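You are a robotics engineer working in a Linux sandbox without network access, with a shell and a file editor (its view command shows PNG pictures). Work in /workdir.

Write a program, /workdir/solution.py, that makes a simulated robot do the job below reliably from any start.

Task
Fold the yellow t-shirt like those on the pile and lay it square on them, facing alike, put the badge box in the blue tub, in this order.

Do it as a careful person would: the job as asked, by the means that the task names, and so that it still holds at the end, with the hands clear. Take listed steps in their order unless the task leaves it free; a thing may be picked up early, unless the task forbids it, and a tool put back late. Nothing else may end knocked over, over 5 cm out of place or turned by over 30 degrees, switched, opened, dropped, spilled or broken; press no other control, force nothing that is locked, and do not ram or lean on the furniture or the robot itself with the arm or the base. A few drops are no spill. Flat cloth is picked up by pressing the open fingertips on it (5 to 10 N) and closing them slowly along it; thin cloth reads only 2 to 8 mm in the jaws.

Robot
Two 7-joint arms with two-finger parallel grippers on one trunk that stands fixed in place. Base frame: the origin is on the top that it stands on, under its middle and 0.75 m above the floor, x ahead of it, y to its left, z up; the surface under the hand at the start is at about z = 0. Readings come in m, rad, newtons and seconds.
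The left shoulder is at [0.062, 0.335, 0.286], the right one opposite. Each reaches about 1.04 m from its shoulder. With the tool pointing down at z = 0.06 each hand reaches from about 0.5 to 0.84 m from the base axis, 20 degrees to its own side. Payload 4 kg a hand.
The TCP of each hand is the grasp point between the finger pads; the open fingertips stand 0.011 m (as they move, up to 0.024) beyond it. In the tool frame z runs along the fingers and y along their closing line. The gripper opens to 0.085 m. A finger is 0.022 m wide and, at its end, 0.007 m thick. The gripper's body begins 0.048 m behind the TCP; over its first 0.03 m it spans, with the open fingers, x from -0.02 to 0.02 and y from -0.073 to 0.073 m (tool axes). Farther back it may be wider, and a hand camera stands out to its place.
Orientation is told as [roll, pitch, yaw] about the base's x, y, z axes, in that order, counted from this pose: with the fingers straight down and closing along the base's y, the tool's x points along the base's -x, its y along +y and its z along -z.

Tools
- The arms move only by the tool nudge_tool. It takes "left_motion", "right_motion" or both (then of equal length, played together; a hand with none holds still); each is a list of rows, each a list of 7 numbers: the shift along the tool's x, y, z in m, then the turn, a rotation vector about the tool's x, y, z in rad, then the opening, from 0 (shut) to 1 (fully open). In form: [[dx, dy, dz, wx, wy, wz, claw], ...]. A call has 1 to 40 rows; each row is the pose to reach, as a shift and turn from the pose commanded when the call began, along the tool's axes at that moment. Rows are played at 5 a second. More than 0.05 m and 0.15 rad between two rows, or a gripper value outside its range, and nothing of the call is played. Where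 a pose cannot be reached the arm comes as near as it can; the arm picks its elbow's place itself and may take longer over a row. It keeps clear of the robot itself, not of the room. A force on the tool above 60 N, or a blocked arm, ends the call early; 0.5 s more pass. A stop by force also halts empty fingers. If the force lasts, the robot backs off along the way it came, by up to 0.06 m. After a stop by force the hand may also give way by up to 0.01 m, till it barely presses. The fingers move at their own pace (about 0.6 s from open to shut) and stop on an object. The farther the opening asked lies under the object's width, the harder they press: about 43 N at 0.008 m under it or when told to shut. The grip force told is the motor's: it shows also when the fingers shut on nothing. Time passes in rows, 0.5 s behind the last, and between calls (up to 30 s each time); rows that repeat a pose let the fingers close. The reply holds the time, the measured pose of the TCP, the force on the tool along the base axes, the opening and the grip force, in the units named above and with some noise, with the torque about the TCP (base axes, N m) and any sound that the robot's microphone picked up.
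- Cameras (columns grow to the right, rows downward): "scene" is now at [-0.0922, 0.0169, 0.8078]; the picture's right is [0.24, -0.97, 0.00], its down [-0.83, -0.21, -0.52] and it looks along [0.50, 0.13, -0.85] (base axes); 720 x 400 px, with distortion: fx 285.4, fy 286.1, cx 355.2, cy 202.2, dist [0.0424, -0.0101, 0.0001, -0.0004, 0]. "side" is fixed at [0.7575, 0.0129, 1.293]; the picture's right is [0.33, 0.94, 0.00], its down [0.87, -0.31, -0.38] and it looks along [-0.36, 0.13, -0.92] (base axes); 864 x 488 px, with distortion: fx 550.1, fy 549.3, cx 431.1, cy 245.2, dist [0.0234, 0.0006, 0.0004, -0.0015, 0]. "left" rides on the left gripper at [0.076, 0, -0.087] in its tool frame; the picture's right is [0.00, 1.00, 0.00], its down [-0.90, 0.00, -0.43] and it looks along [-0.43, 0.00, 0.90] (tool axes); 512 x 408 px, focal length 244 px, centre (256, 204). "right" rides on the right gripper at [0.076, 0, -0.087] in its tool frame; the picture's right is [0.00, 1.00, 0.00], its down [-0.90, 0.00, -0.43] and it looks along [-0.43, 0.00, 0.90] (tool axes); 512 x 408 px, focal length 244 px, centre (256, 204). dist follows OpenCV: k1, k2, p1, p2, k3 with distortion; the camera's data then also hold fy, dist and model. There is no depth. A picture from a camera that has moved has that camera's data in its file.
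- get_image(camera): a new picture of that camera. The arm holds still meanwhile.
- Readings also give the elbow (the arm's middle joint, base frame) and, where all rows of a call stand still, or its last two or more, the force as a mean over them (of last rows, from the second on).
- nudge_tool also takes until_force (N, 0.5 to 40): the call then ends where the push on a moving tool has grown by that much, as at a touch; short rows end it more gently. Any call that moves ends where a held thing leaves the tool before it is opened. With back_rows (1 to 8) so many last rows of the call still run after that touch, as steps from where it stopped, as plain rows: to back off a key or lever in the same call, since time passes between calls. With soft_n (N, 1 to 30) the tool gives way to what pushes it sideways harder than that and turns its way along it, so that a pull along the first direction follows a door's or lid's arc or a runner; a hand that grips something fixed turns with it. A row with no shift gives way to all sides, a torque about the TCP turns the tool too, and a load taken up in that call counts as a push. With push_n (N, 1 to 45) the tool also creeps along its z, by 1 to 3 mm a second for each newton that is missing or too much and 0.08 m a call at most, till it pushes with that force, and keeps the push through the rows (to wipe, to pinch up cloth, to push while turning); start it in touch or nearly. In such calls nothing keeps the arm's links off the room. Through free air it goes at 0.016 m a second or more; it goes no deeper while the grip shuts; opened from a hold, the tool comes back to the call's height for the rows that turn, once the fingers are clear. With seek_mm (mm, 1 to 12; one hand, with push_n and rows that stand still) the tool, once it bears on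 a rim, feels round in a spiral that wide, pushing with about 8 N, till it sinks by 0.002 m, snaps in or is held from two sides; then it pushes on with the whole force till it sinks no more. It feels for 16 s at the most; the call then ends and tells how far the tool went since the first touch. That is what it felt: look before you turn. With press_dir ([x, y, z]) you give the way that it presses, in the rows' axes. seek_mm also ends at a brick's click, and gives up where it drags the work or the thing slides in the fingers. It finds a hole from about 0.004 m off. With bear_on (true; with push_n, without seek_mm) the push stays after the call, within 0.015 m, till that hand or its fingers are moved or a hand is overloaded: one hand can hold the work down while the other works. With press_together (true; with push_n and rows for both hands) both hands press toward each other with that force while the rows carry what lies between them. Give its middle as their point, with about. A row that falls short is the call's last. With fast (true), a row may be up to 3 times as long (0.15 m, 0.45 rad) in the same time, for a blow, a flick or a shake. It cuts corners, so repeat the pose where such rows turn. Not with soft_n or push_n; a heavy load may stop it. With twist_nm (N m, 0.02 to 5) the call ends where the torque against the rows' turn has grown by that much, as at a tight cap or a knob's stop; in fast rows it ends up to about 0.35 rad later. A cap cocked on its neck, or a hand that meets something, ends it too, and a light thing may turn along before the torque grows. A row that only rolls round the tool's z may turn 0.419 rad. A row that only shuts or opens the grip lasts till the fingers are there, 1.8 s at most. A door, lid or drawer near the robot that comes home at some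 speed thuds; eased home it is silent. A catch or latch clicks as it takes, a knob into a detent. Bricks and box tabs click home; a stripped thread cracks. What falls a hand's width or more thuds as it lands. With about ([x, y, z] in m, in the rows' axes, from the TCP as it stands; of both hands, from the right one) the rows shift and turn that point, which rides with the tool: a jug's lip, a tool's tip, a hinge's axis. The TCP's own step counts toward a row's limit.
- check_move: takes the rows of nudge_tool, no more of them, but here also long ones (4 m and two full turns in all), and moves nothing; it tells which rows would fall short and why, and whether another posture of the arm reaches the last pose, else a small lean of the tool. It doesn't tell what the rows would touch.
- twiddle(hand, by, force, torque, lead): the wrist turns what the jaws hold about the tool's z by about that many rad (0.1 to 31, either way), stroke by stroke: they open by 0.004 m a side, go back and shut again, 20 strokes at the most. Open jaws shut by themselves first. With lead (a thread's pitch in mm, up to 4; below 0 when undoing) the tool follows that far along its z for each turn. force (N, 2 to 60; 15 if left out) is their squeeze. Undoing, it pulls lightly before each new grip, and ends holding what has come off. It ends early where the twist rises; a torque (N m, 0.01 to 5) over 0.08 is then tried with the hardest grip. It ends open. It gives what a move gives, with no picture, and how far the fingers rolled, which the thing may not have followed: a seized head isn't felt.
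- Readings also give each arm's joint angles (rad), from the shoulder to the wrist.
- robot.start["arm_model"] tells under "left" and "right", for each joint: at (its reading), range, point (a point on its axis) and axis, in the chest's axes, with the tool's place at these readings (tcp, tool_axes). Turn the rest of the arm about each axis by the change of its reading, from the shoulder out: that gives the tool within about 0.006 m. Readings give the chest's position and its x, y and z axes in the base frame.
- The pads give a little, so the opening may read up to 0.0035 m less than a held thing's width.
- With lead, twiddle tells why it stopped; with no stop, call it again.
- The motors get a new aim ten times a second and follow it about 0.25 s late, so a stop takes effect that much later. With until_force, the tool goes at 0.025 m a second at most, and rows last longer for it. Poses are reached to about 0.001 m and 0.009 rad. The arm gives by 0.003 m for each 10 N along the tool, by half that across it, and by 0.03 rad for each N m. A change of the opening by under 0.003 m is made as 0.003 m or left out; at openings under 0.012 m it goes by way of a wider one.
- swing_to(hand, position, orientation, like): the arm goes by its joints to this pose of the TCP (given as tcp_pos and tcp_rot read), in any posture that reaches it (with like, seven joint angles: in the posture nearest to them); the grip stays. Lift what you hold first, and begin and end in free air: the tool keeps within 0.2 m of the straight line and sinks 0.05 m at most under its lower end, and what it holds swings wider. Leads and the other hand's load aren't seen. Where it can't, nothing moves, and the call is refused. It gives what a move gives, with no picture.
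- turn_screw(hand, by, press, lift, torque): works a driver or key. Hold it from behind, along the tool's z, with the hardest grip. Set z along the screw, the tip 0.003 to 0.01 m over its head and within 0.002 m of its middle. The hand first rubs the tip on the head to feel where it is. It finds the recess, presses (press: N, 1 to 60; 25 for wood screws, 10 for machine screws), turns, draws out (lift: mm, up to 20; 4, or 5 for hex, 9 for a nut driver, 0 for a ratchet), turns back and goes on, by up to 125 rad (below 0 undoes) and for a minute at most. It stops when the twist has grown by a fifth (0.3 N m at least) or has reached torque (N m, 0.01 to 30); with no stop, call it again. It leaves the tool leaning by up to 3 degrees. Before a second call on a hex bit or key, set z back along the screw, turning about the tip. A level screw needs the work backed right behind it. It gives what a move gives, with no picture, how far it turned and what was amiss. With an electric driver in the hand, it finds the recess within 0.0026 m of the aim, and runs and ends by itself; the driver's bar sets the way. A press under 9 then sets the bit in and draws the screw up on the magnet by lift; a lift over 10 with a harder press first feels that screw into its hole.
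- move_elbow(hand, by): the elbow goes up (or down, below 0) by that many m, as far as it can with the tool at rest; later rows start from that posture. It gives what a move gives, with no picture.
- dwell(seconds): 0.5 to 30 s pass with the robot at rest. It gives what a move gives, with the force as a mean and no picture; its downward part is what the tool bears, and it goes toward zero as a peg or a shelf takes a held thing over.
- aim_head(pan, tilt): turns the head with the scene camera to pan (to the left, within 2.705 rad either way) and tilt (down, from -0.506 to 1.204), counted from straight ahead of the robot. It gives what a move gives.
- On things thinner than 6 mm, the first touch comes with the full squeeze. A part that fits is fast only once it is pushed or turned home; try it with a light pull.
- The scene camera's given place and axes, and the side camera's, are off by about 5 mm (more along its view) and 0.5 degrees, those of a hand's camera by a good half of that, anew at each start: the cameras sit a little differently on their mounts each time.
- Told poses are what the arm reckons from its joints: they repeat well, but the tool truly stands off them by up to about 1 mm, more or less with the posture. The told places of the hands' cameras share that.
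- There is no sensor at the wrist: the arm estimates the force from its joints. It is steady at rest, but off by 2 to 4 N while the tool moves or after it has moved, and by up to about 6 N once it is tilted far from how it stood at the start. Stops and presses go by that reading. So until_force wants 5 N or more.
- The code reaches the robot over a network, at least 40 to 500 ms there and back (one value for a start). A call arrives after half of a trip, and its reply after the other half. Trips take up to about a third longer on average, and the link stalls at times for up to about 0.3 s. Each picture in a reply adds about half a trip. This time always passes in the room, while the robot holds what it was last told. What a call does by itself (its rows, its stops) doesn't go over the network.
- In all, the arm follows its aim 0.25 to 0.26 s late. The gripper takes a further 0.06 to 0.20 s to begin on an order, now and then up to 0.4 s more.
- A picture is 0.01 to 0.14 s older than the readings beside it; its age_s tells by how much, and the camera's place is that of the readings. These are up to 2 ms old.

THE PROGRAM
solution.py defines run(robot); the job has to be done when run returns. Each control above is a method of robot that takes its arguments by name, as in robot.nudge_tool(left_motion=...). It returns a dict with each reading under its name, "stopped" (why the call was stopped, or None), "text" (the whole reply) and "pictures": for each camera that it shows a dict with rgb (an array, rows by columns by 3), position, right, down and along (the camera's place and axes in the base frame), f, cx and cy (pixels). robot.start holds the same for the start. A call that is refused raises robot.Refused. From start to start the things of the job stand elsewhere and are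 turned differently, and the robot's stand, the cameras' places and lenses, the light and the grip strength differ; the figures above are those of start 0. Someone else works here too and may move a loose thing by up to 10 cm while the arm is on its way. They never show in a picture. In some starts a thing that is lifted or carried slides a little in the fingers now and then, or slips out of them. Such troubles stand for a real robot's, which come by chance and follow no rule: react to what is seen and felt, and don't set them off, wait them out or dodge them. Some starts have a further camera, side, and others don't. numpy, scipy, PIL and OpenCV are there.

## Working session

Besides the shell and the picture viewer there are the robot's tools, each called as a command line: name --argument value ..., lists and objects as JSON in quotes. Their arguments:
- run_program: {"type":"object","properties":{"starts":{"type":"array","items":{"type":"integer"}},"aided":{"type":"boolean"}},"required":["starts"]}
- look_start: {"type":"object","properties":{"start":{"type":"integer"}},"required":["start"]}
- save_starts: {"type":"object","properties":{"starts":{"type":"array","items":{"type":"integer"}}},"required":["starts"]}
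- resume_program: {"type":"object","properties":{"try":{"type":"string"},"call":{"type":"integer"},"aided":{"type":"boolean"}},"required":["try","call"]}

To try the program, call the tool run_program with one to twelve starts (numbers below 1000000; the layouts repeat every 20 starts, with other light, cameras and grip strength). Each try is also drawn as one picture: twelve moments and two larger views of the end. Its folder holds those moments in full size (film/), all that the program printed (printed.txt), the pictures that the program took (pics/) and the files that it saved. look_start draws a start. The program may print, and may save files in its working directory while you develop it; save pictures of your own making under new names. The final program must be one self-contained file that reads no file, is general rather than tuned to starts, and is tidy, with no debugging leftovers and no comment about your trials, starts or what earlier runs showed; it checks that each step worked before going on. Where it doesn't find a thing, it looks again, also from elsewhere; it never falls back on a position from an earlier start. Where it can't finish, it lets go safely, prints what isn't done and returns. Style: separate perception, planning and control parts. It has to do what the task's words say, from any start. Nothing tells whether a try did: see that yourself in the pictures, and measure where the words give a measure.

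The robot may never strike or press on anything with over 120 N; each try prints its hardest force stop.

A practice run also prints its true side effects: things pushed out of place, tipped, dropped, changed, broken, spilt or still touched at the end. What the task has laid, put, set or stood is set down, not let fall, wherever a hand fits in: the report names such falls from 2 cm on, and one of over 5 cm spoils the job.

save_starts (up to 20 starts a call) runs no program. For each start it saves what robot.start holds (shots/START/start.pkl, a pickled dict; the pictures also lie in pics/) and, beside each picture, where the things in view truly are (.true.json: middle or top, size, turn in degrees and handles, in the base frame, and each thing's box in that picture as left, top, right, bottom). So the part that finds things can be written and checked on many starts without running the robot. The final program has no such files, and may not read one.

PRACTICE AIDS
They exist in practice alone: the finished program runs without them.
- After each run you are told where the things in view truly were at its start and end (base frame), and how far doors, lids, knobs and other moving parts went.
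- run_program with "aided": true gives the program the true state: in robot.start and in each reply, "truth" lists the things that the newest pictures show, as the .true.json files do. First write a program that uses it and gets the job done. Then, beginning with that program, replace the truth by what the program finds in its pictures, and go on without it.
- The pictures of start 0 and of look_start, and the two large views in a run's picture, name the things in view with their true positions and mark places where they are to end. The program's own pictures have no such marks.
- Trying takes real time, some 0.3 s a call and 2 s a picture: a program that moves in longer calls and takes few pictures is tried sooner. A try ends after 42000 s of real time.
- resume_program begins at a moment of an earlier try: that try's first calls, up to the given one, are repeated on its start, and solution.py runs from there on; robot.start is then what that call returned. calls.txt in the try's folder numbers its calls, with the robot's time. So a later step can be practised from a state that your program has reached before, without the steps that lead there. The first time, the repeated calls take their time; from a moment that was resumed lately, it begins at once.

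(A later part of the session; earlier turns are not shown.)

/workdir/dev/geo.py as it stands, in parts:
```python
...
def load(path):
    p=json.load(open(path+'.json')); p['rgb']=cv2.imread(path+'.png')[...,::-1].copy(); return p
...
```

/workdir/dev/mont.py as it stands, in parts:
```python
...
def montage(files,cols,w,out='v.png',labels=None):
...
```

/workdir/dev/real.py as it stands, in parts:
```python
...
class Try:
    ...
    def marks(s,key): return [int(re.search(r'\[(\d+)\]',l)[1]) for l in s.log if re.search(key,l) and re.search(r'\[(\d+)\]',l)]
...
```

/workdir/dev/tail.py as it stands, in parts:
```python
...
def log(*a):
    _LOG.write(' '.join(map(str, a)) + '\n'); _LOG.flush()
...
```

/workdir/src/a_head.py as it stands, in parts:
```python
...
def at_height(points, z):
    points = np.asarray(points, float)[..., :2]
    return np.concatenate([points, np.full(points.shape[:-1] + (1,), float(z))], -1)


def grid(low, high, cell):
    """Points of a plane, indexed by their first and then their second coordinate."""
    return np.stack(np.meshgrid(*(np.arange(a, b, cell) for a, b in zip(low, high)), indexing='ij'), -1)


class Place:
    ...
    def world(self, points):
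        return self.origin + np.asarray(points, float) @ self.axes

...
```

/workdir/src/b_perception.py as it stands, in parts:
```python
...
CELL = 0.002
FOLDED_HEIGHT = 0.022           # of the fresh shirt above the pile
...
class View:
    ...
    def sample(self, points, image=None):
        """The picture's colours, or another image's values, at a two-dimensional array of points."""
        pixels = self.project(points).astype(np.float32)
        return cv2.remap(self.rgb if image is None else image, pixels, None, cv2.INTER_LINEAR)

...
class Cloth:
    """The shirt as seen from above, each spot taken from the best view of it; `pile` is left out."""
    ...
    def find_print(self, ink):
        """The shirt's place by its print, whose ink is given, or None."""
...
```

View /workdir/sim/v.png

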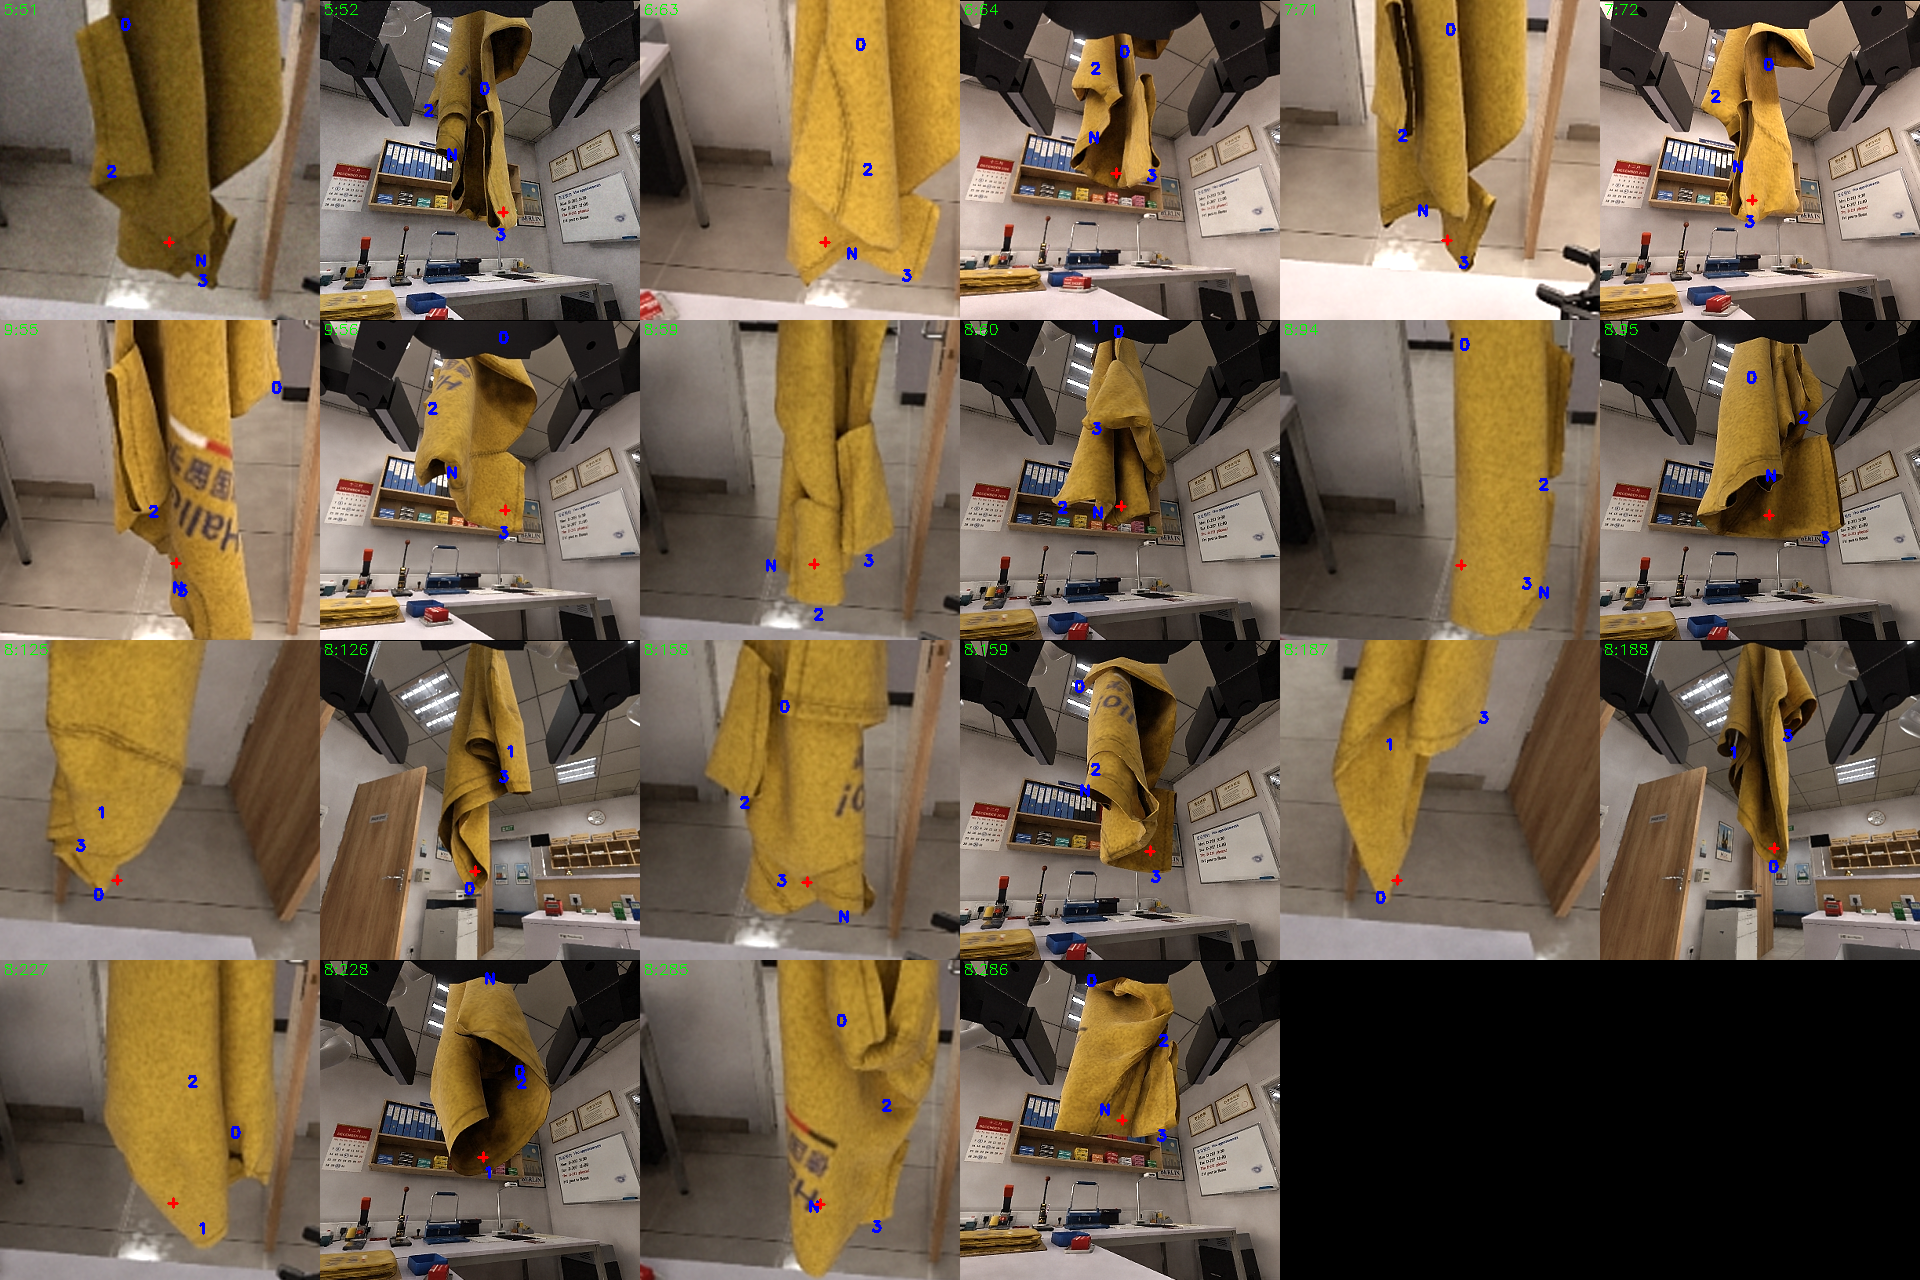

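```bash
cd /workdir; cat > dev/an12.py <<'E'
"""an12.py RUN lanes: slope maps of the shirt on the pile and of the halved shirt, in the shirt's axes"""
import sys; sys.path.insert(0,'/workdir/dev')
from real import *
ims=[];labs=[]
for lane in map(int,sys.argv[2].split(',')):
    T=Try(sys.argv[1],lane); ink=np.load(T.dir+'/ink.npy')
    for n in T.marks(r'SQUARE \['):
        pile=T.pile(n); v=T.view(n,'left'); cl=Cloth([v],None,pile.top+FOLDED_HEIGHT/2); pl=cl.find_print(ink)
        nh=max(m for m in T.marks(r'< .*is_halved') if m<n); vh=T.view(nh,'right'); ph=Cloth([vh],T.pile(nh)).find_print(ink)
        g=grid((-.17,-.03),(.17,.39),CELL)
        for view,p,z in ((vh,ph,.004),(v,pl,pile.top+FOLDED_HEIGHT/2)):
            c=view.sample(at_height(p.world(g),z)); sh=np.log(c[...,:2].sum(-1)+10)
            sl=ndimage.gaussian_gradient_magnitude(sh,2)/CELL; ridge=ndimage.gaussian_filter(sh,3)-ndimage.gaussian_filter(sh,.8)
            im=np.hstack([np.clip(c*1.25,0,255)[...,::-1].transpose(1,0,2),cv2.applyColorMap(np.uint8(np.clip(sl*6,0,255)),cv2.COLORMAP_JET).transpose(1,0,2),np.dstack([np.clip(128-ridge*1200,0,255)]*3).transpose(1,0,2)]).astype(np.uint8)
            ims.append(cv2.resize(im,None,fx=2,fy=2)); labs.append(f'{lane}:{n}')
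mont.montage(ims,2,900,labels=labs)
E
python3 dev/an12.py 014 5,6,7,8,9
```

```text
(no output)
```

View /workdir/sim/v.png

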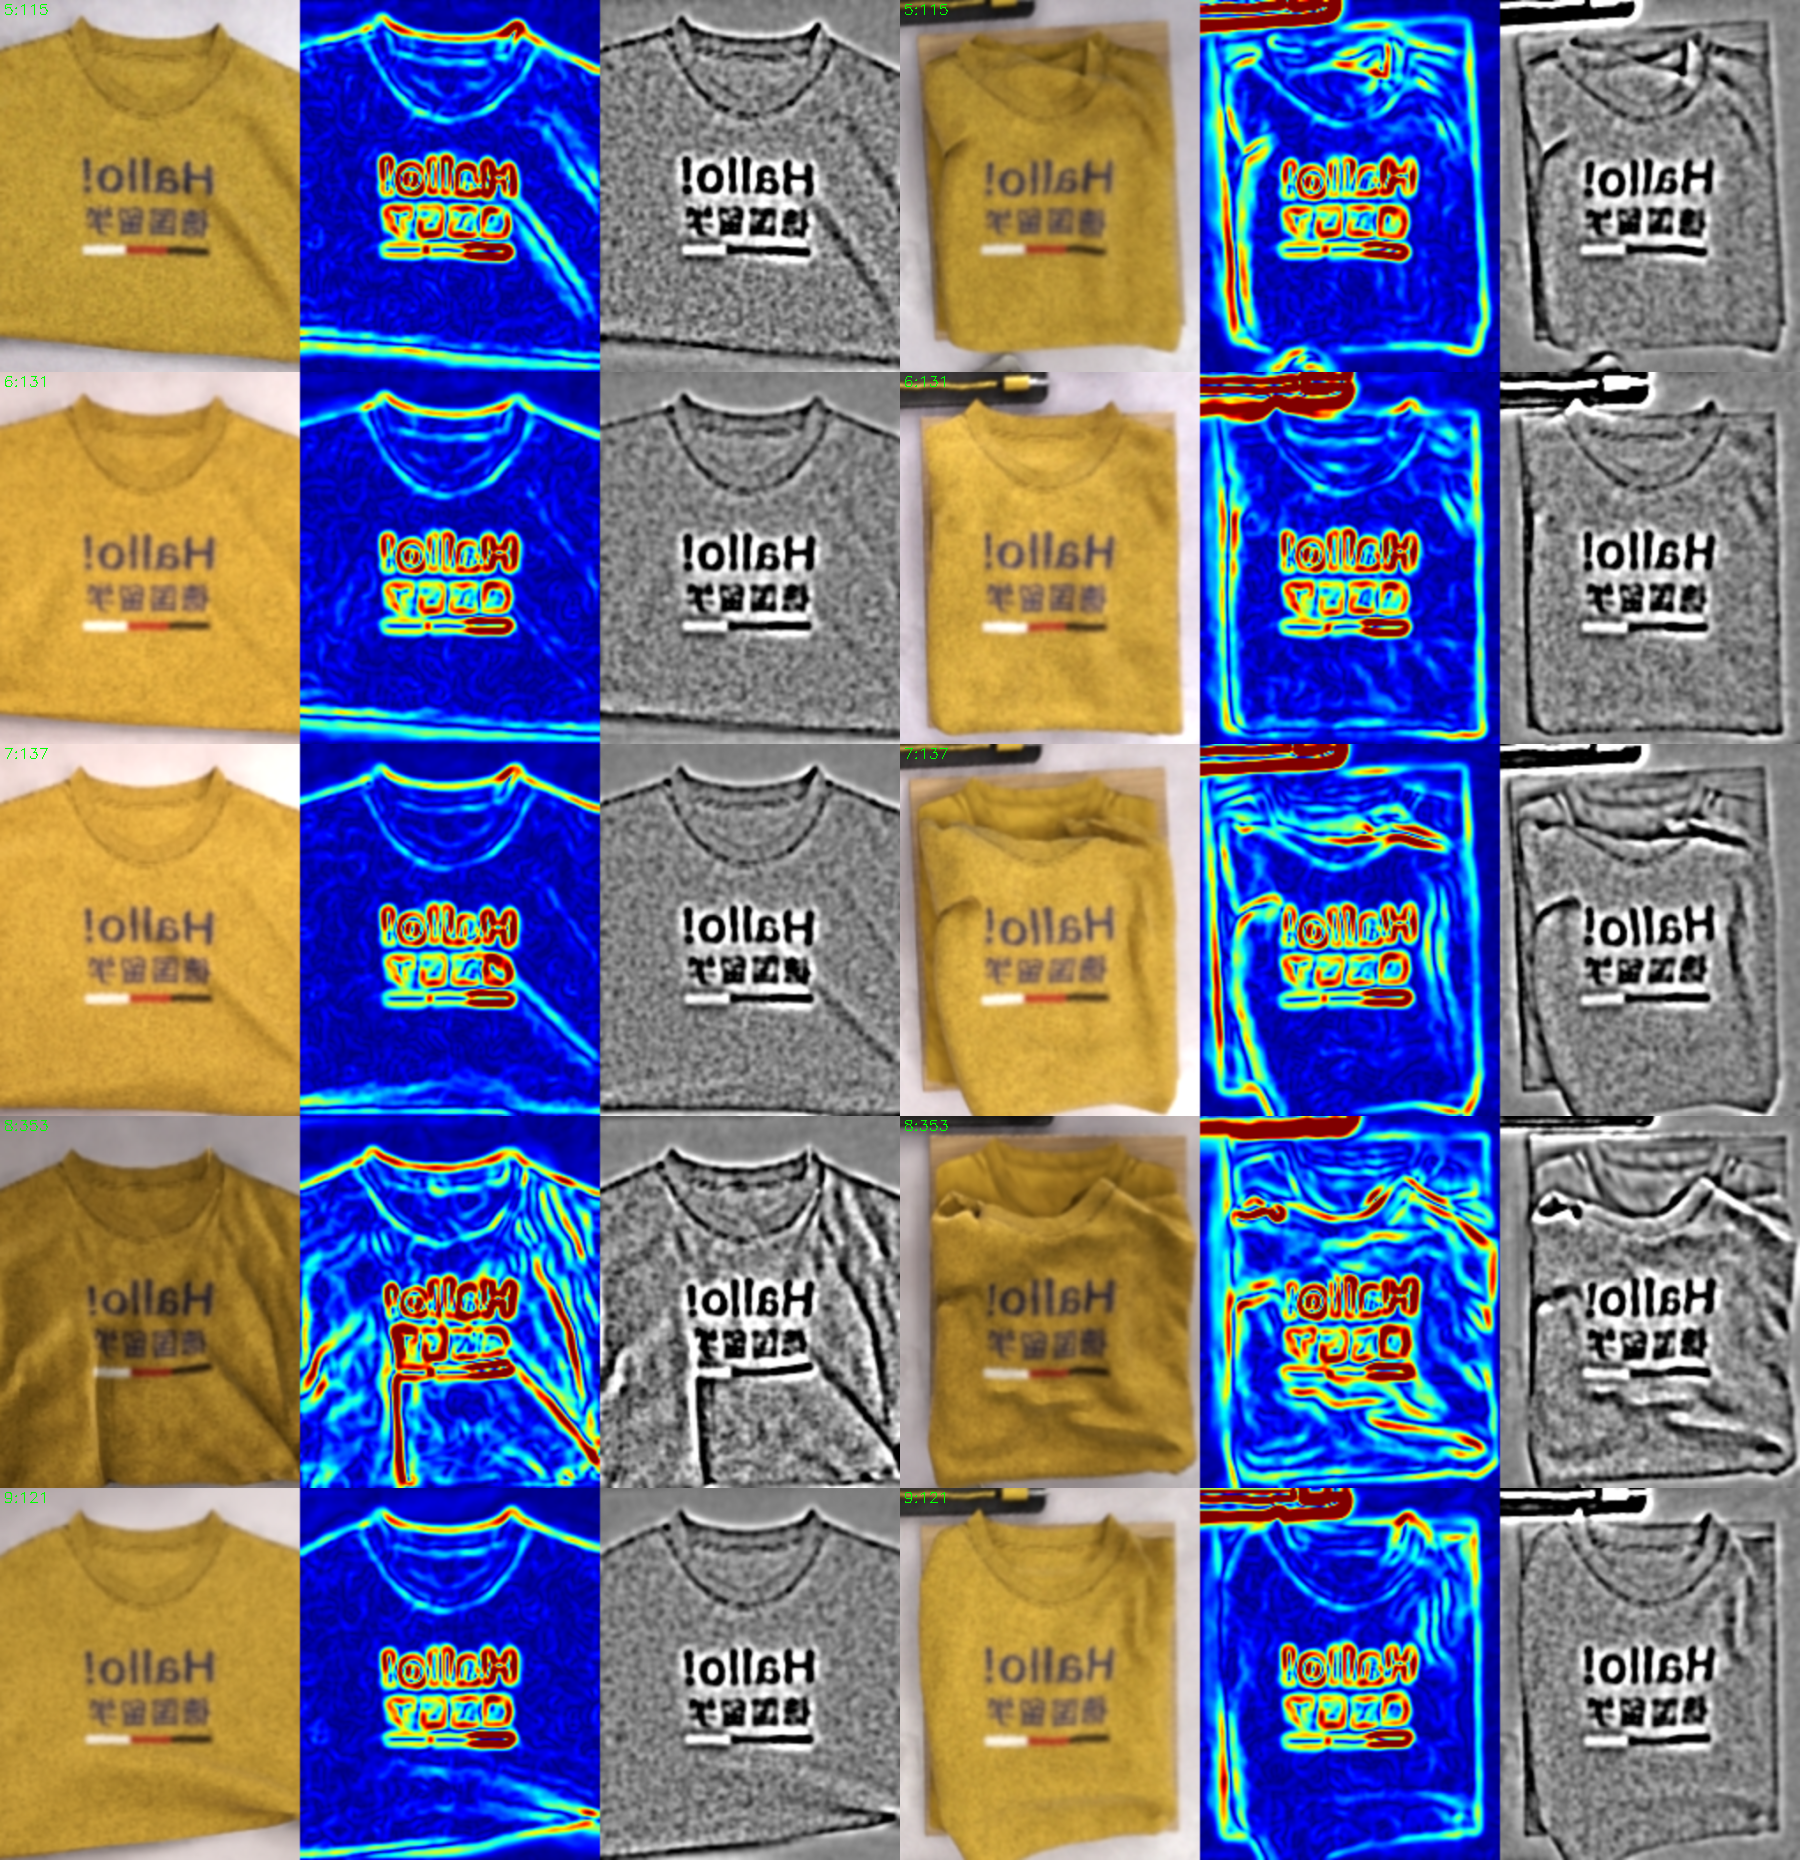

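```bash
cd /workdir && ls && wc -l src/*.py dev/*.py && cat build.sh && cat src/a_head.py src/b_perception.py
```

```text
__pycache__
build.sh
dev
old
pics
runs
shots
sim
solution.py
src
start0
   138 src/a_head.py
   370 src/b_perception.py
   216 src/c_planning.py
   192 src/d_control.py
   214 src/e_desk.py
   320 src/f_shirt.py
    15 dev/an1.py
    26 dev/an10.py
    23 dev/an11.py
    16 dev/an12.py
    13 dev/an2.py
    15 dev/an3.py
     7 dev/an4.py
    17 dev/an5.py
    17 dev/an6.py
    13 dev/an7.py
     9 dev/an8.py
    17 dev/an9.py
    68 dev/b1.py
   103 dev/base.py
    17 dev/c1.py
    15 dev/col.py
    32 dev/d1.py
    21 dev/d2.py
    16 dev/d3.py
    81 dev/e2.py
    37 dev/e3.py
    16 dev/flap.py
    21 dev/geo.py
    26 dev/hm.py
    43 dev/kin.py
    21 dev/m1.py
    34 dev/mock.py
    13 dev/mont.py
    14 dev/ortho.py
    12 dev/p1.py
     7 dev/p2.py
    10 dev/p3.py
    16 dev/per.py
    24 dev/pick.py
    10 dev/q1.py
     9 dev/q2.py
    20 dev/q3.py
    10 dev/q4.py
    13 dev/q5.py
     6 dev/q6.py
     5 dev/q7.py
    27 dev/real.py
    11 dev/t1.py
    82 dev/tail.py
    11 dev/tr.py
    12 dev/v2.py
    21 dev/v3.py
  2522 total
#!/bin/bash
# build.sh            -> final solution.py
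# build.sh MIN file   -> dev build with watchdog
cd /workdir
if [ $# -eq 0 ]; then cat src/?_*.py > solution.py
else m=$1; shift; { cat src/?_*.py; echo; echo "DEADLINE = $(( $(date +%s) + m*60 ))"; cat dev/tail.py "$@"; } > solution.py; fi
python3 -m py_compile solution.py && echo built $(date) $(wc -l < solution.py)
"""Fold the yellow t-shirt onto the pile, then put the badge box in the blue tub.

The shirt is lifted and regripped by its lowest point until it hangs from two opposite corners. It
is laid out flat with the print up, and its lower half is folded under. Then it is pinched along one
side fold and let down on the pile in a zigzag, which tucks both sides under. The basket, the pile's
board and the box's tray are slid aside as far as the work needs, and slid back afterwards.

Lengths are in m and angles in degrees, in the base frame, unless said otherwise.
"""
import cv2
import numpy as np
from scipy import ndimage
from scipy.optimize import least_squares, minimize
from scipy.spatial.transform import Rotation

# ================================================================ what is known beforehand

HANDS = ('left', 'right')
OTHER = {'left': 'right', 'right': 'left'}
SIDE = {'left': 1, 'right': -1}
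SHOULDER = {hand: np.array([0.06, 0.33 * SIDE[hand], 0.286]) for hand in HANDS}
HEAD = np.array([-0.16, 0.0, 0.875])
FINGERS_DOWN = np.diag([-1.0, 1.0, -1.0])
OPEN = 0.085
FINGER_WIDTH = 0.022
TIP = 0.024                     # shut fingertips beyond the TCP
CAMERA = np.array([0.076, 0.0, -0.111])     # a hand's camera in the tool's axes, from the fingertips
SIGHT = np.array([-0.2, 0.0, 1.0])          # the middle of what it sees past the fingers
UPPER_ARM, FOREARM, WRIST_TO_TIP = 0.421, 0.314, 0.334
WRIST_REACH = (0.30, 0.705)     # easy distances from shoulder to wrist
WRIST_BEND, WRIST_ROLL = 103.0, 150.0
ROW_TIME = 0.2

TABLE = np.array([[0.0, -0.44], [0.74, 0.92]])      # nearest right and farthest left corner
BASKET = (0.31, 0.24, 0.06)
BOARD = (0.39, 0.32, 0.006)     # under the pile
BOX = (0.075, 0.05, 0.03)
TRAY = (0.105, 0.085, 0.009)
TUB = (0.15, 0.11, 0.035)
FLOOR_THICKNESS = 0.004         # of the tray and the tub

# Points of the flat shirt are (u, v): u from the middle outward, v from the neck downward.
TOP_EDGE = np.array([(0.0, 0.02), (0.04, 0.016), (0.077, 0.001), (0.092, 0.013), (0.212, 0.063), (0.374, 0.17)])
HALF_SPAN, HALF_WIDTH, SHIRT_LENGTH = 0.374, 0.235, 0.68
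PRINT_ZONE = np.array([[-0.1, 0.11], [0.1, 0.3]])


class Trouble(Exception):
    """A step did not work out."""


def persist(step, recover, tries=3):
    """Do a step; after trouble, recover and try it again."""
    for tries_left in reversed(range(tries)):
        try:
            return step()
        except Trouble as trouble:
            recover()
            if not tries_left:
                raise
            print(f'Trying again: {trouble}.')


# ================================================================ geometry

def norm(vector):
    return float(np.linalg.norm(vector))


def unit(vector):
    return np.asarray(vector, float) / (norm(vector) + 1e-12)


def heading(vector):
    return float(np.degrees(np.arctan2(vector[1], vector[0])))


def direction(angle):
    return np.array([np.cos(np.radians(angle)), np.sin(np.radians(angle))])


def wrap(angle, period=360.0):
    return (angle + period / 2) % period - period / 2


def at_height(points, z):
    points = np.asarray(points, float)[..., :2]
    return np.concatenate([points, np.full(points.shape[:-1] + (1,), float(z))], -1)


def grid(low, high, cell):
    """Points of a plane, indexed by their first and then their second coordinate."""
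    return np.stack(np.meshgrid(*(np.arange(a, b, cell) for a, b in zip(low, high)), indexing='ij'), -1)


class Place:
    """A flat thing's own axes on the table: the first points to `angle`, the second to its left."""

    def __init__(self, x, y, angle):
        self.origin = np.array([x, y], float)
        self.angle = float(angle)
        self.axes = np.array([direction(angle), direction(angle + 90)])

    def world(self, points):
        return self.origin + np.asarray(points, float) @ self.axes

    def local(self, points):
        return (np.asarray(points, float)[..., :2] - self.origin) @ self.axes.T


class Block(Place):
    """An upright box-shaped thing."""

    def __init__(self, x, y, angle, size, foot=0.0):
        super().__init__(x, y, angle)
        self.size = np.array(size, float)
        self.foot, self.top = foot, foot + size[2]

    def corners(self, margin=0.0):
        return self.world(np.array([(1, 1), (-1, 1), (-1, -1), (1, -1)]) * (self.size[:2] / 2 + margin))

    def vertices(self):
        return np.vstack([at_height(self.corners(), z) for z in (self.foot, self.top)])

    def covers(self, points, margin=0.0):
        return (abs(self.local(points)) < self.size[:2] / 2 + margin).all(-1)


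def collar_place(pile):
    """The (u, v) axes of the pile's topmost shirt."""
    return Place(*pile.world((-pile.size[0] / 2, 0)), pile.angle - 90)


def top_edge(u):
    """The points of the shirt's neckline and shoulders at some u."""
    return np.stack([u, np.interp(np.abs(u), *TOP_EDGE.T)], -1)


# ================================================================ perception

CELL = 0.002
FOLDED_HEIGHT = 0.022           # of the fresh shirt above the pile
EDGE_DROP = 0.014               # the rounded edges of a folded shirt lie this far under its top


def yellowness(rgb):
    r, g, b = np.moveaxis(rgb, -1, 0)
    return (np.minimum(r, g) - b) / (np.maximum(r, g) + 10) * (g < 1.1 * r)


def is_yellow(rgb):
    return yellowness(rgb) > 0.3


def inkiness(rgb):
    """From 0 on plain yellow cloth to 1 on its print."""
    yellow = yellowness(rgb)
    return np.clip(1.3 - 1.5 * yellow / np.median(yellow[yellow > 0.3]), 0, 1) if (yellow > 0.3).any() else 0 * yellow


def is_red(rgb):
    r, g, b = np.moveaxis(rgb, -1, 0)
    return (r > 1.7 * g + 8) & (r > 1.6 * b + 8) & (g - b < 0.3 * (r - b))


def is_blue(rgb):
    r, g, b = np.moveaxis(rgb, -1, 0)
    return (b > 1.6 * r + 5) & (b > 1.15 * g)


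def largest_patch(mask, least=1):
    """The largest connected patch of a mask; empty if it has fewer than `least` cells."""
    labels, count = ndimage.label(mask)
    sizes = np.bincount(labels.ravel(), minlength=2)[1:]
    return labels == (1 + sizes.argmax() if count and sizes.max() >= least else -1)


class View:
    """A picture with its camera. `clear` tells the pixels that no limb hides.

    For a camera on a hand, `gap` is the opening of that hand's fingers.
    """

    def __init__(self, picture, limbs, gap=None):
        self.on_hand = gap is not None
        self.rgb = cv2.GaussianBlur(np.asarray(picture['rgb'], np.float32), (0, 0), 0.7)
        self.position = np.array(picture['position'], float)
        self.axes = np.array([picture['right'], picture['down'], picture['along']], float)
        self.focal = np.array([picture['f'], picture.get('fy', picture['f'])], float)
        self.centre = np.array([picture['cx'], picture['cy']], float)
        self.distortion = np.array(picture.get('dist', np.zeros(5)), float)
        height, width = self.rgb.shape[:2]
        pixels = np.dstack(np.meshgrid(np.arange(1.5, width, 4), np.arange(1.5, height, 4)))
        flat = cv2.undistortPoints(((pixels - self.centre) / self.focal).reshape(-1, 1, 2), np.eye(3), self.distortion)
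        across, down = np.moveaxis(flat.reshape(pixels.shape), -1, 0)
        rays = np.dstack([across, down, np.ones_like(down)]) @ self.axes
        rays /= np.linalg.norm(rays, axis=-1, keepdims=True)
        hidden = np.zeros(down.shape, bool)
        if self.on_hand:
            hidden = (down > 0.115) & ((abs(across) > 3.6 * gap - 0.03) | (down > 0.5))
        for a, b, radius in limbs:
            for offset in np.linspace(a, b, 12) - self.position:
                hidden |= rays @ offset > np.sqrt(max(offset @ offset - radius ** 2, 0))
        self.clear = cv2.resize(np.uint8(~hidden), (width, height), interpolation=cv2.INTER_NEAREST)

    def project(self, points):
        local = (np.asarray(points, float) - self.position) @ self.axes.T
        x, y = np.moveaxis(np.clip(local[..., :2] / np.maximum(local[..., 2:], 1e-6), -20, 20), -1, 0)
        k1, k2, p1, p2, k3 = self.distortion
        square = np.minimum(x * x + y * y, 3.5)
        gain = 1 + square * (k1 + square * (k2 + square * k3))
        return np.stack([x * gain + 2 * p1 * x * y + p2 * (square + 2 * x * x),
                         y * gain + 2 * p2 * x * y + p1 * (square + 2 * y * y)], -1) * self.focal + self.centre

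    def sample(self, points, image=None):
        """The picture's colours, or another image's values, at a two-dimensional array of points."""
        pixels = self.project(points).astype(np.float32)
        return cv2.remap(self.rgb if image is None else image, pixels, None, cv2.INTER_LINEAR)

    def sees(self, points):
        return self.sample(points, self.clear.astype(np.float32)) > 0.99

    def without(self, block):
        """The picture with a block blacked out."""
        corners = block.corners(0.012)
        rim = np.linspace(corners, np.roll(corners, 1, 0), 20).reshape(-1, 2)
        points = np.vstack([at_height(rim, z) for z in (block.foot, block.top + 0.012)])
        points = points[(points - self.position) @ self.axes[2] > 0.05]
        if len(points) < 3:
            return self.rgb
        hull = cv2.convexHull(np.rint(self.project(points)).astype(np.int32))
        return cv2.fillPoly(self.rgb.copy(), [hull], (0, 0, 0))


# ---------------------------------------------------------------- rigid things

def find_block(view, colour, size, foot, zone):
    """Fit a block's silhouette to the largest patch of a colour within a zone of the table, or None."""
    points = grid(*zone, CELL)
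    tops = at_height(points, foot + size[2])
    coloured = colour(view.sample(tops)) & view.sees(tops)
    closed = ndimage.binary_fill_holes(ndimage.binary_closing(np.pad(coloured, 6), iterations=5))[6:-6, 6:-6]
    patch = largest_patch(ndimage.binary_opening(closed, iterations=5), 0.3 * size[0] * size[1] / CELL ** 2)
    if not patch.any():
        return None
    patch = ndimage.binary_dilation(patch, iterations=3) & coloured
    hull = cv2.convexHull(points[patch].astype(np.float32))[:, 0]
    normals = direction(np.arange(0, 360, 5)).T
    extents = (hull @ normals.T).max(0) + CELL / 2

    def misfit(p):
        rays = Block(*p[:3], size, foot).vertices() - view.position
        seen = view.position[:2] + rays[:, :2] * (foot + size[2] - view.position[2]) / rays[:, 2:]
        return (seen @ normals.T).max(0) - p[3] - extents     # p[3] allows for blur and round corners

    best = min((least_squares(misfit, [*hull.mean(0), angle, 0], loss='soft_l1', f_scale=0.002, x_scale='jac')
                for angle in (-60, 0, 60)), key=lambda result: result.cost)
    found = Block(*best.x[:2], wrap(best.x[2], 180), size, foot)
    whole = view.sees(at_height(found.corners(0.004), found.top)[None]).all()
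    return found if whole and np.median(abs(best.fun)) < 0.004 and abs(best.x[3]) < 0.09 * size[0] else None


def find_rim(view, size, near, reach, angles):
    """The rectangular rim near a point along which the picture gets darker inward, or None."""
    cell = 0.003 if size[0] > 0.2 else 0.0015
    extent = reach + norm(size[:2]) / 2 + 0.01
    points = at_height(grid(near - extent, near + extent, cell), size[2])
    shade = np.log(view.sample(points).max(-1) + 10)
    slopes = [ndimage.gaussian_filter(shade, 1.0, order=order) for order in ((1, 0), (0, 1))]
    usable = ndimage.binary_erosion(view.sees(points), iterations=3) & ~ndimage.binary_dilation(
        is_red(view.sample(points)) | is_yellow(view.sample(points)), iterations=3)
    steps = np.arange(-reach, reach + 1e-9, cell)
    first = int(round((extent - reach) / cell))
    best = (0.0, None)
    for angle in angles:
        corners = Block(0, 0, angle, size).corners(-cell)
        scores = []
        for a, b in zip(corners, np.roll(corners, -1, 0)):
            outward = unit(a + b)
            slope = (slopes[0] * outward[0] + slopes[1] * outward[1]) * usable
            edge = np.maximum(slope / (abs(slope) + 0.06), -0.1)
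            cells = np.rint(np.linspace(0.88 * a + 0.12 * b, 0.12 * a + 0.88 * b, 20) / cell).astype(int) + first
            scores.append(np.mean([edge[i:i + len(steps), j:j + len(steps)] for i, j in cells], 0))
        score = np.mean(scores, 0)
        i, j = np.unravel_index(score.argmax(), score.shape)
        if score[i, j] > best[0]:
            best = (score[i, j], Block(near[0] + steps[i], near[1] + steps[j], angle, size))
    return best[1] if best[0] > 0.3 else None


def find_pile(view, zone, top):
    """The rectangle round the folded shirts, with its first axis from the collar to the fold, or None."""
    points = grid(*zone, CELL)
    edges = at_height(points, top - EDGE_DROP)
    yellow = ndimage.binary_opening(is_yellow(view.sample(edges)) & view.sees(edges), iterations=3)
    patch = ndimage.binary_fill_holes(largest_patch(yellow, 0.04 / CELL ** 2))
    if not patch.any():
        return None
    centre, sides, angle = cv2.minAreaRect(points[patch].astype(np.float32))
    pile = Block(*centre, angle + 90 * (sides[1] > sides[0]), (max(sides) + CELL, min(sides) + CELL, top))
    whole = view.sees(at_height(pile.corners(0.004), top - EDGE_DROP)[None]).all()
    marks = find_marks(view, pile)
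    if not whole or marks is None or patch.sum() * CELL ** 2 < 0.8 * sides[0] * sides[1]:
        return None
    lettering, stripe = pile.local(marks)
    return Block(*centre, wrap(pile.angle + 180 * (stripe[0] < lettering[0])), pile.size)


def find_marks(view, pile):
    """The middles of the topmost print and of the red stripe under its lettering, or None."""
    points = pile.world(grid(-0.36 * pile.size[:2], 0.36 * pile.size[:2], CELL))
    colours = view.sample(at_height(points, pile.top))
    ink = ndimage.binary_opening(~is_yellow(colours))
    stripe = largest_patch(colours[..., 0] > 1.9 * colours[..., 1], 10)
    return np.array([points[ink].mean(0), points[stripe].mean(0)]) if ink.any() and stripe.any() else None


def read_print(view, pile):
    """The ink on the pile's topmost shirt, over the cells of PRINT_ZONE."""
    return inkiness(view.sample(at_height(collar_place(pile).world(grid(*PRINT_ZONE, CELL)), pile.top)))


# ---------------------------------------------------------------- the hanging shirt

def hanging_cloth(view, grip, pile):
    """The points that look like cloth on the upright plane through a grip that faces the camera."""
    across = direction(heading(grip - view.position) + 90)
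    plane = grid((-0.25, 0.04), (0.25, grip[2]), 0.003)
    points = np.dstack([grip[:2] + plane[..., :1] * across, plane[..., 1]])
    return points[largest_patch(ndimage.binary_opening(is_yellow(view.sample(points, view.without(pile)))), 60)]


def lowest_part(cloth, rise):
    """The middle of the lowest lobe of hanging cloth, `rise` above its end."""
    end = cloth[cloth[:, 2] < cloth[:, 2].min() + 0.004].mean(0)
    level = cloth[abs(cloth[:, 2] - end[2] - rise) < 0.004]
    apart = np.linalg.norm(level - end, axis=1)
    return level[apart < apart.min() + 0.012].mean(0)


def hanging_tip(level_view, head_view, grip, pile, rise, depth):
    """Where to grip the lowest lobe, `rise` above its end, or None.

    A level view gives the line to it and the head a stretch of that line. The point of this stretch
    is taken that is nearest to `depth` beyond the plumb line of the grip.
    """
    cloth = hanging_cloth(level_view, grip, pile)
    if not len(cloth):
        return None
    spot = lowest_part(cloth, rise)
    sight = unit(spot - level_view.position)
    depths = np.arange(-0.14, 0.14, 0.002)
    colours = head_view.without(pile)
    for slack in (0.0, 0.01, 0.025):
        hits = is_yellow(head_view.sample(spot + np.outer(depths, sight)[None] + (0, 0, slack), colours))
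        stretch = depths[largest_patch(hits[0], 4)]
        if len(stretch):
            margin = min(0.024, np.ptp(stretch) / 2)
            return spot + sight * np.clip(depth, stretch[0] + margin, stretch[-1] - margin)
    return None


def shows_print(view, stance):
    """Whether a shirt that hangs from its shoulders at a stance has its print toward a camera."""
    plane = grid((-0.1, -0.3), (0.1, -0.03), 0.003)
    points = np.dstack([stance[:2] + plane[..., :1] * direction(stance[3]), stance[2] + plane[..., 1]])
    yellow = is_yellow(view.sample(points))
    ink = ndimage.binary_fill_holes(yellow) & ~yellow & view.sees(points)
    return ink.sum() * 0.003 ** 2 > 0.001


# ---------------------------------------------------------------- the lying shirt

class Cloth:
    """The shirt as seen from above, each spot taken from the best view of it; `pile` is left out."""

    def __init__(self, views, pile, height=0.004):
        self.points = grid(*TABLE, CELL)
        points = at_height(self.points, height)
        colours = np.zeros(points.shape, np.float32)
        coarseness = np.full(points.shape[:2], np.inf)
        for view in views:
            distance = np.linalg.norm(points - view.position, axis=-1) * (1 if view.on_hand else 10)
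            better = view.sees(points) & (distance < coarseness)
            colours[better] = view.sample(points, view.without(pile) if pile else None)[better]
            coarseness[better] = distance[better]
        self.seen = np.isfinite(coarseness)
        yellow = ndimage.binary_opening(is_yellow(colours), iterations=2)
        self.mask = ndimage.binary_fill_holes(largest_patch(yellow, 0.004 / CELL ** 2))
        self.area = self.mask.sum() * CELL ** 2
        bare = np.pad(self.seen & ~self.mask, 1)
        self.outside_by = CELL * (ndimage.distance_transform_edt(~self.mask)
                                  - ndimage.distance_transform_edt(~bare)[1:-1, 1:-1])
        self.ink = np.float32(inkiness(colours) * (self.mask & self.seen & (self.outside_by < -0.01)))

    @staticmethod
    def _read(layer, points):
        cells = (np.atleast_2d(points) - TABLE[0]) / CELL
        return ndimage.map_coordinates(layer, np.moveaxis(cells, -1, 0), output=float, order=1, mode='nearest')

    def distance(self, points):
        """How far points lie outside the cloth; negative on it."""
        return self._read(self.outside_by, points)

    def thickest_spot(self):
        return self.points.reshape(-1, 2)[ndimage.distance_transform_edt(self.mask).argmax()]

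    def edge(self, point, outward, reach=0.06):
        """Where the cloth ends on the way outward through a point."""
        line = point + np.outer(np.arange(reach, -reach, -0.001), outward)
        return line[np.argmax(np.r_[self.distance(line)[:-1] < 0, True])]

    def find_neck(self):
        """The shirt's place by the outline of its neck and shoulders, or None."""
        line = top_edge(np.linspace(-0.13, 0.13, 27))

        def misfits(origins, angle):
            on, under = (origins[..., None, :] + Place(0, 0, angle).world(part - top_edge(0.0))
                         for part in (line, line[::3] + (0, 0.03)))
            return np.concatenate([self.distance(on), np.maximum(self.distance(under) + 0.015, 0),
                                   0.02 * (1 - self._read(self.seen.view(np.uint8), on))], -1)

        rim = self.points[self.mask & (self.outside_by > -1.5 * CELL)][::2]
        if not len(rim):
            return None
        angles = np.arange(0, 360, 5)
        costs = np.array([np.linalg.norm(misfits(rim, angle), axis=-1) for angle in angles])
        best = min((least_squares(lambda p: misfits(p[:2], p[2]), [*rim[costs[i].argmin()], angles[i]],
                                  x_scale=(1, 1, 500)) for i in costs.min(1).argsort()[:8]), key=lambda fit: fit.cost)
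        self.neck_misfit = norm(best.fun) / np.sqrt(len(line))
        return Place(*Place(*best.x).world(-top_edge(0.0)), wrap(best.x[2])) if self.neck_misfit < 0.0035 else None

    def find_hem(self, toward):
        """The shirt's place by its hem, which is the cloth's end toward some heading, or None."""
        points = self.points[self.mask]
        if not len(points):
            return None
        left, right = (points[(points @ direction(toward + turn)).argmax()] for turn in (45, -45))
        if not 0.8 < norm(right - left) / (2 * HALF_WIDTH) < 1.1:
            return None
        rough = Place(*(left + right) / 2, heading(right - left))
        left, right = (self.edge(rough.world((u, 0)), rough.axes[1], 0.04) for u in (-0.16, 0.16))
        hem = Place(*(left + right) / 2, heading(right - left))
        return Place(*hem.world((0, -SHIRT_LENGTH)), hem.angle) if abs(wrap(hem.angle + 90 - toward)) < 25 else None

    def find_print(self, ink):
        """The shirt's place by its print, whose ink is given, or None."""
        middle = PRINT_ZONE.mean(0)
        cells = grid(*PRINT_ZONE, CELL) - middle
        centred = np.float32(ink - ink.mean())

        def peak(angle):
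            turn = cv2.getRotationMatrix2D(tuple((np.array(ink.shape[::-1]) - 1) / 2), float(angle), 1.0)
            scores = cv2.filter2D(self.ink, -1, cv2.warpAffine(centred, turn, ink.shape[::-1]))
            return scores.max(), *self.points.reshape(-1, 2)[scores.argmax()], angle

        def unlikeness(p):
            seen = self._read(self.ink, Place(*p).world(cells))
            return 1 - unit((seen - seen.mean()).ravel()) @ unit(centred.ravel())

        start = np.array(max(map(peak, range(0, 360, 8)))[1:])
        best = minimize(unlikeness, start, method='Nelder-Mead',
                        options={'initial_simplex': start + np.vstack([np.zeros(3), np.diag([0.004, 0.004, 3])]),
                                 'xatol': 0.1, 'fatol': 1e-4})
        self.print_misfit = best.fun
        return Place(*Place(*best.x).world(-middle), wrap(best.x[2])) if best.fun < 0.5 else None


def fold_misfits(cloth, place, length):
    """By how much the cloth reaches beyond the line of the cross fold, on both sides of the chest."""
    return np.array([place.local(cloth.edge(place.world((u, length)), place.axes[1], 0.1))[1] - length
                     for u in (-0.12, 0.12)])


def is_halved(cloth, place, pile):
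    """Whether the shirt lies with its chest flat and its cross fold where the pile's shirts have theirs."""
    length = pile.size[0]
    chest = place.world(grid((-0.15, 0.055), (0.15, length - 0.03), 0.01))
    return (abs(fold_misfits(cloth, place, length) - 0.004).max() < 0.021 and abs(wrap(place.angle)) < 25
            and (cloth.distance(chest) < 0).mean() > 0.98)


def creased_area(view, place, pile):
    """The area well inside the pile's outline that shows a crease or an edge, print and collar aside."""
    points = pile.world(grid(-pile.size[:2] / 2, pile.size[:2] / 2, CELL))
    colours = view.sample(at_height(points, pile.top + FOLDED_HEIGHT))
    u, v = np.moveaxis(place.local(points), -1, 0)
    plain = (abs(u) > np.where(v < 0.125, 0.1, 0.088)) | (v > 0.28)
    slope = ndimage.gaussian_gradient_magnitude(np.log(colours[..., :2].sum(-1) + 10), 2) / CELL
    return (plain & pile.covers(points, -0.024) & (v > 0.07) & (slope > 22)).sum() * CELL ** 2


def overhangs(cloth, pile):
    """How far the cloth reaches beyond the pile's fold and beyond its sides, at spots along each of them."""
    target, (length, width) = collar_place(pile), pile.size[:2]
    edges = [((-width / 2 + 0.03, length), (width / 2 - 0.03, length), target.axes[1]),
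             *(((side * width / 2, 0.08), (side * width / 2, length - 0.04), side * target.axes[0]) for side in (1, -1))]
    return np.array([[(cloth.edge(spot, outward) - spot) @ outward for spot in target.world(np.linspace(a, b, 20))]
                     for a, b, outward in edges])


def lies_square(view, cloth, place, pile):
    """Whether the shirt on the pile is smooth, has its print over the pile's and its edges along the pile's."""
    target, middle = collar_place(pile), PRINT_ZONE.mean(0)
    offset = abs(target.local(place.world(middle)) - middle).max()
    beyond = overhangs(cloth, pile)
    return (offset < 0.018 and abs(wrap(place.angle - target.angle)) < 6 and abs(beyond).max() < 0.021
            and np.ptp(beyond, axis=1).max() < 0.02 and creased_area(view, place, pile) < 0.0006)
```

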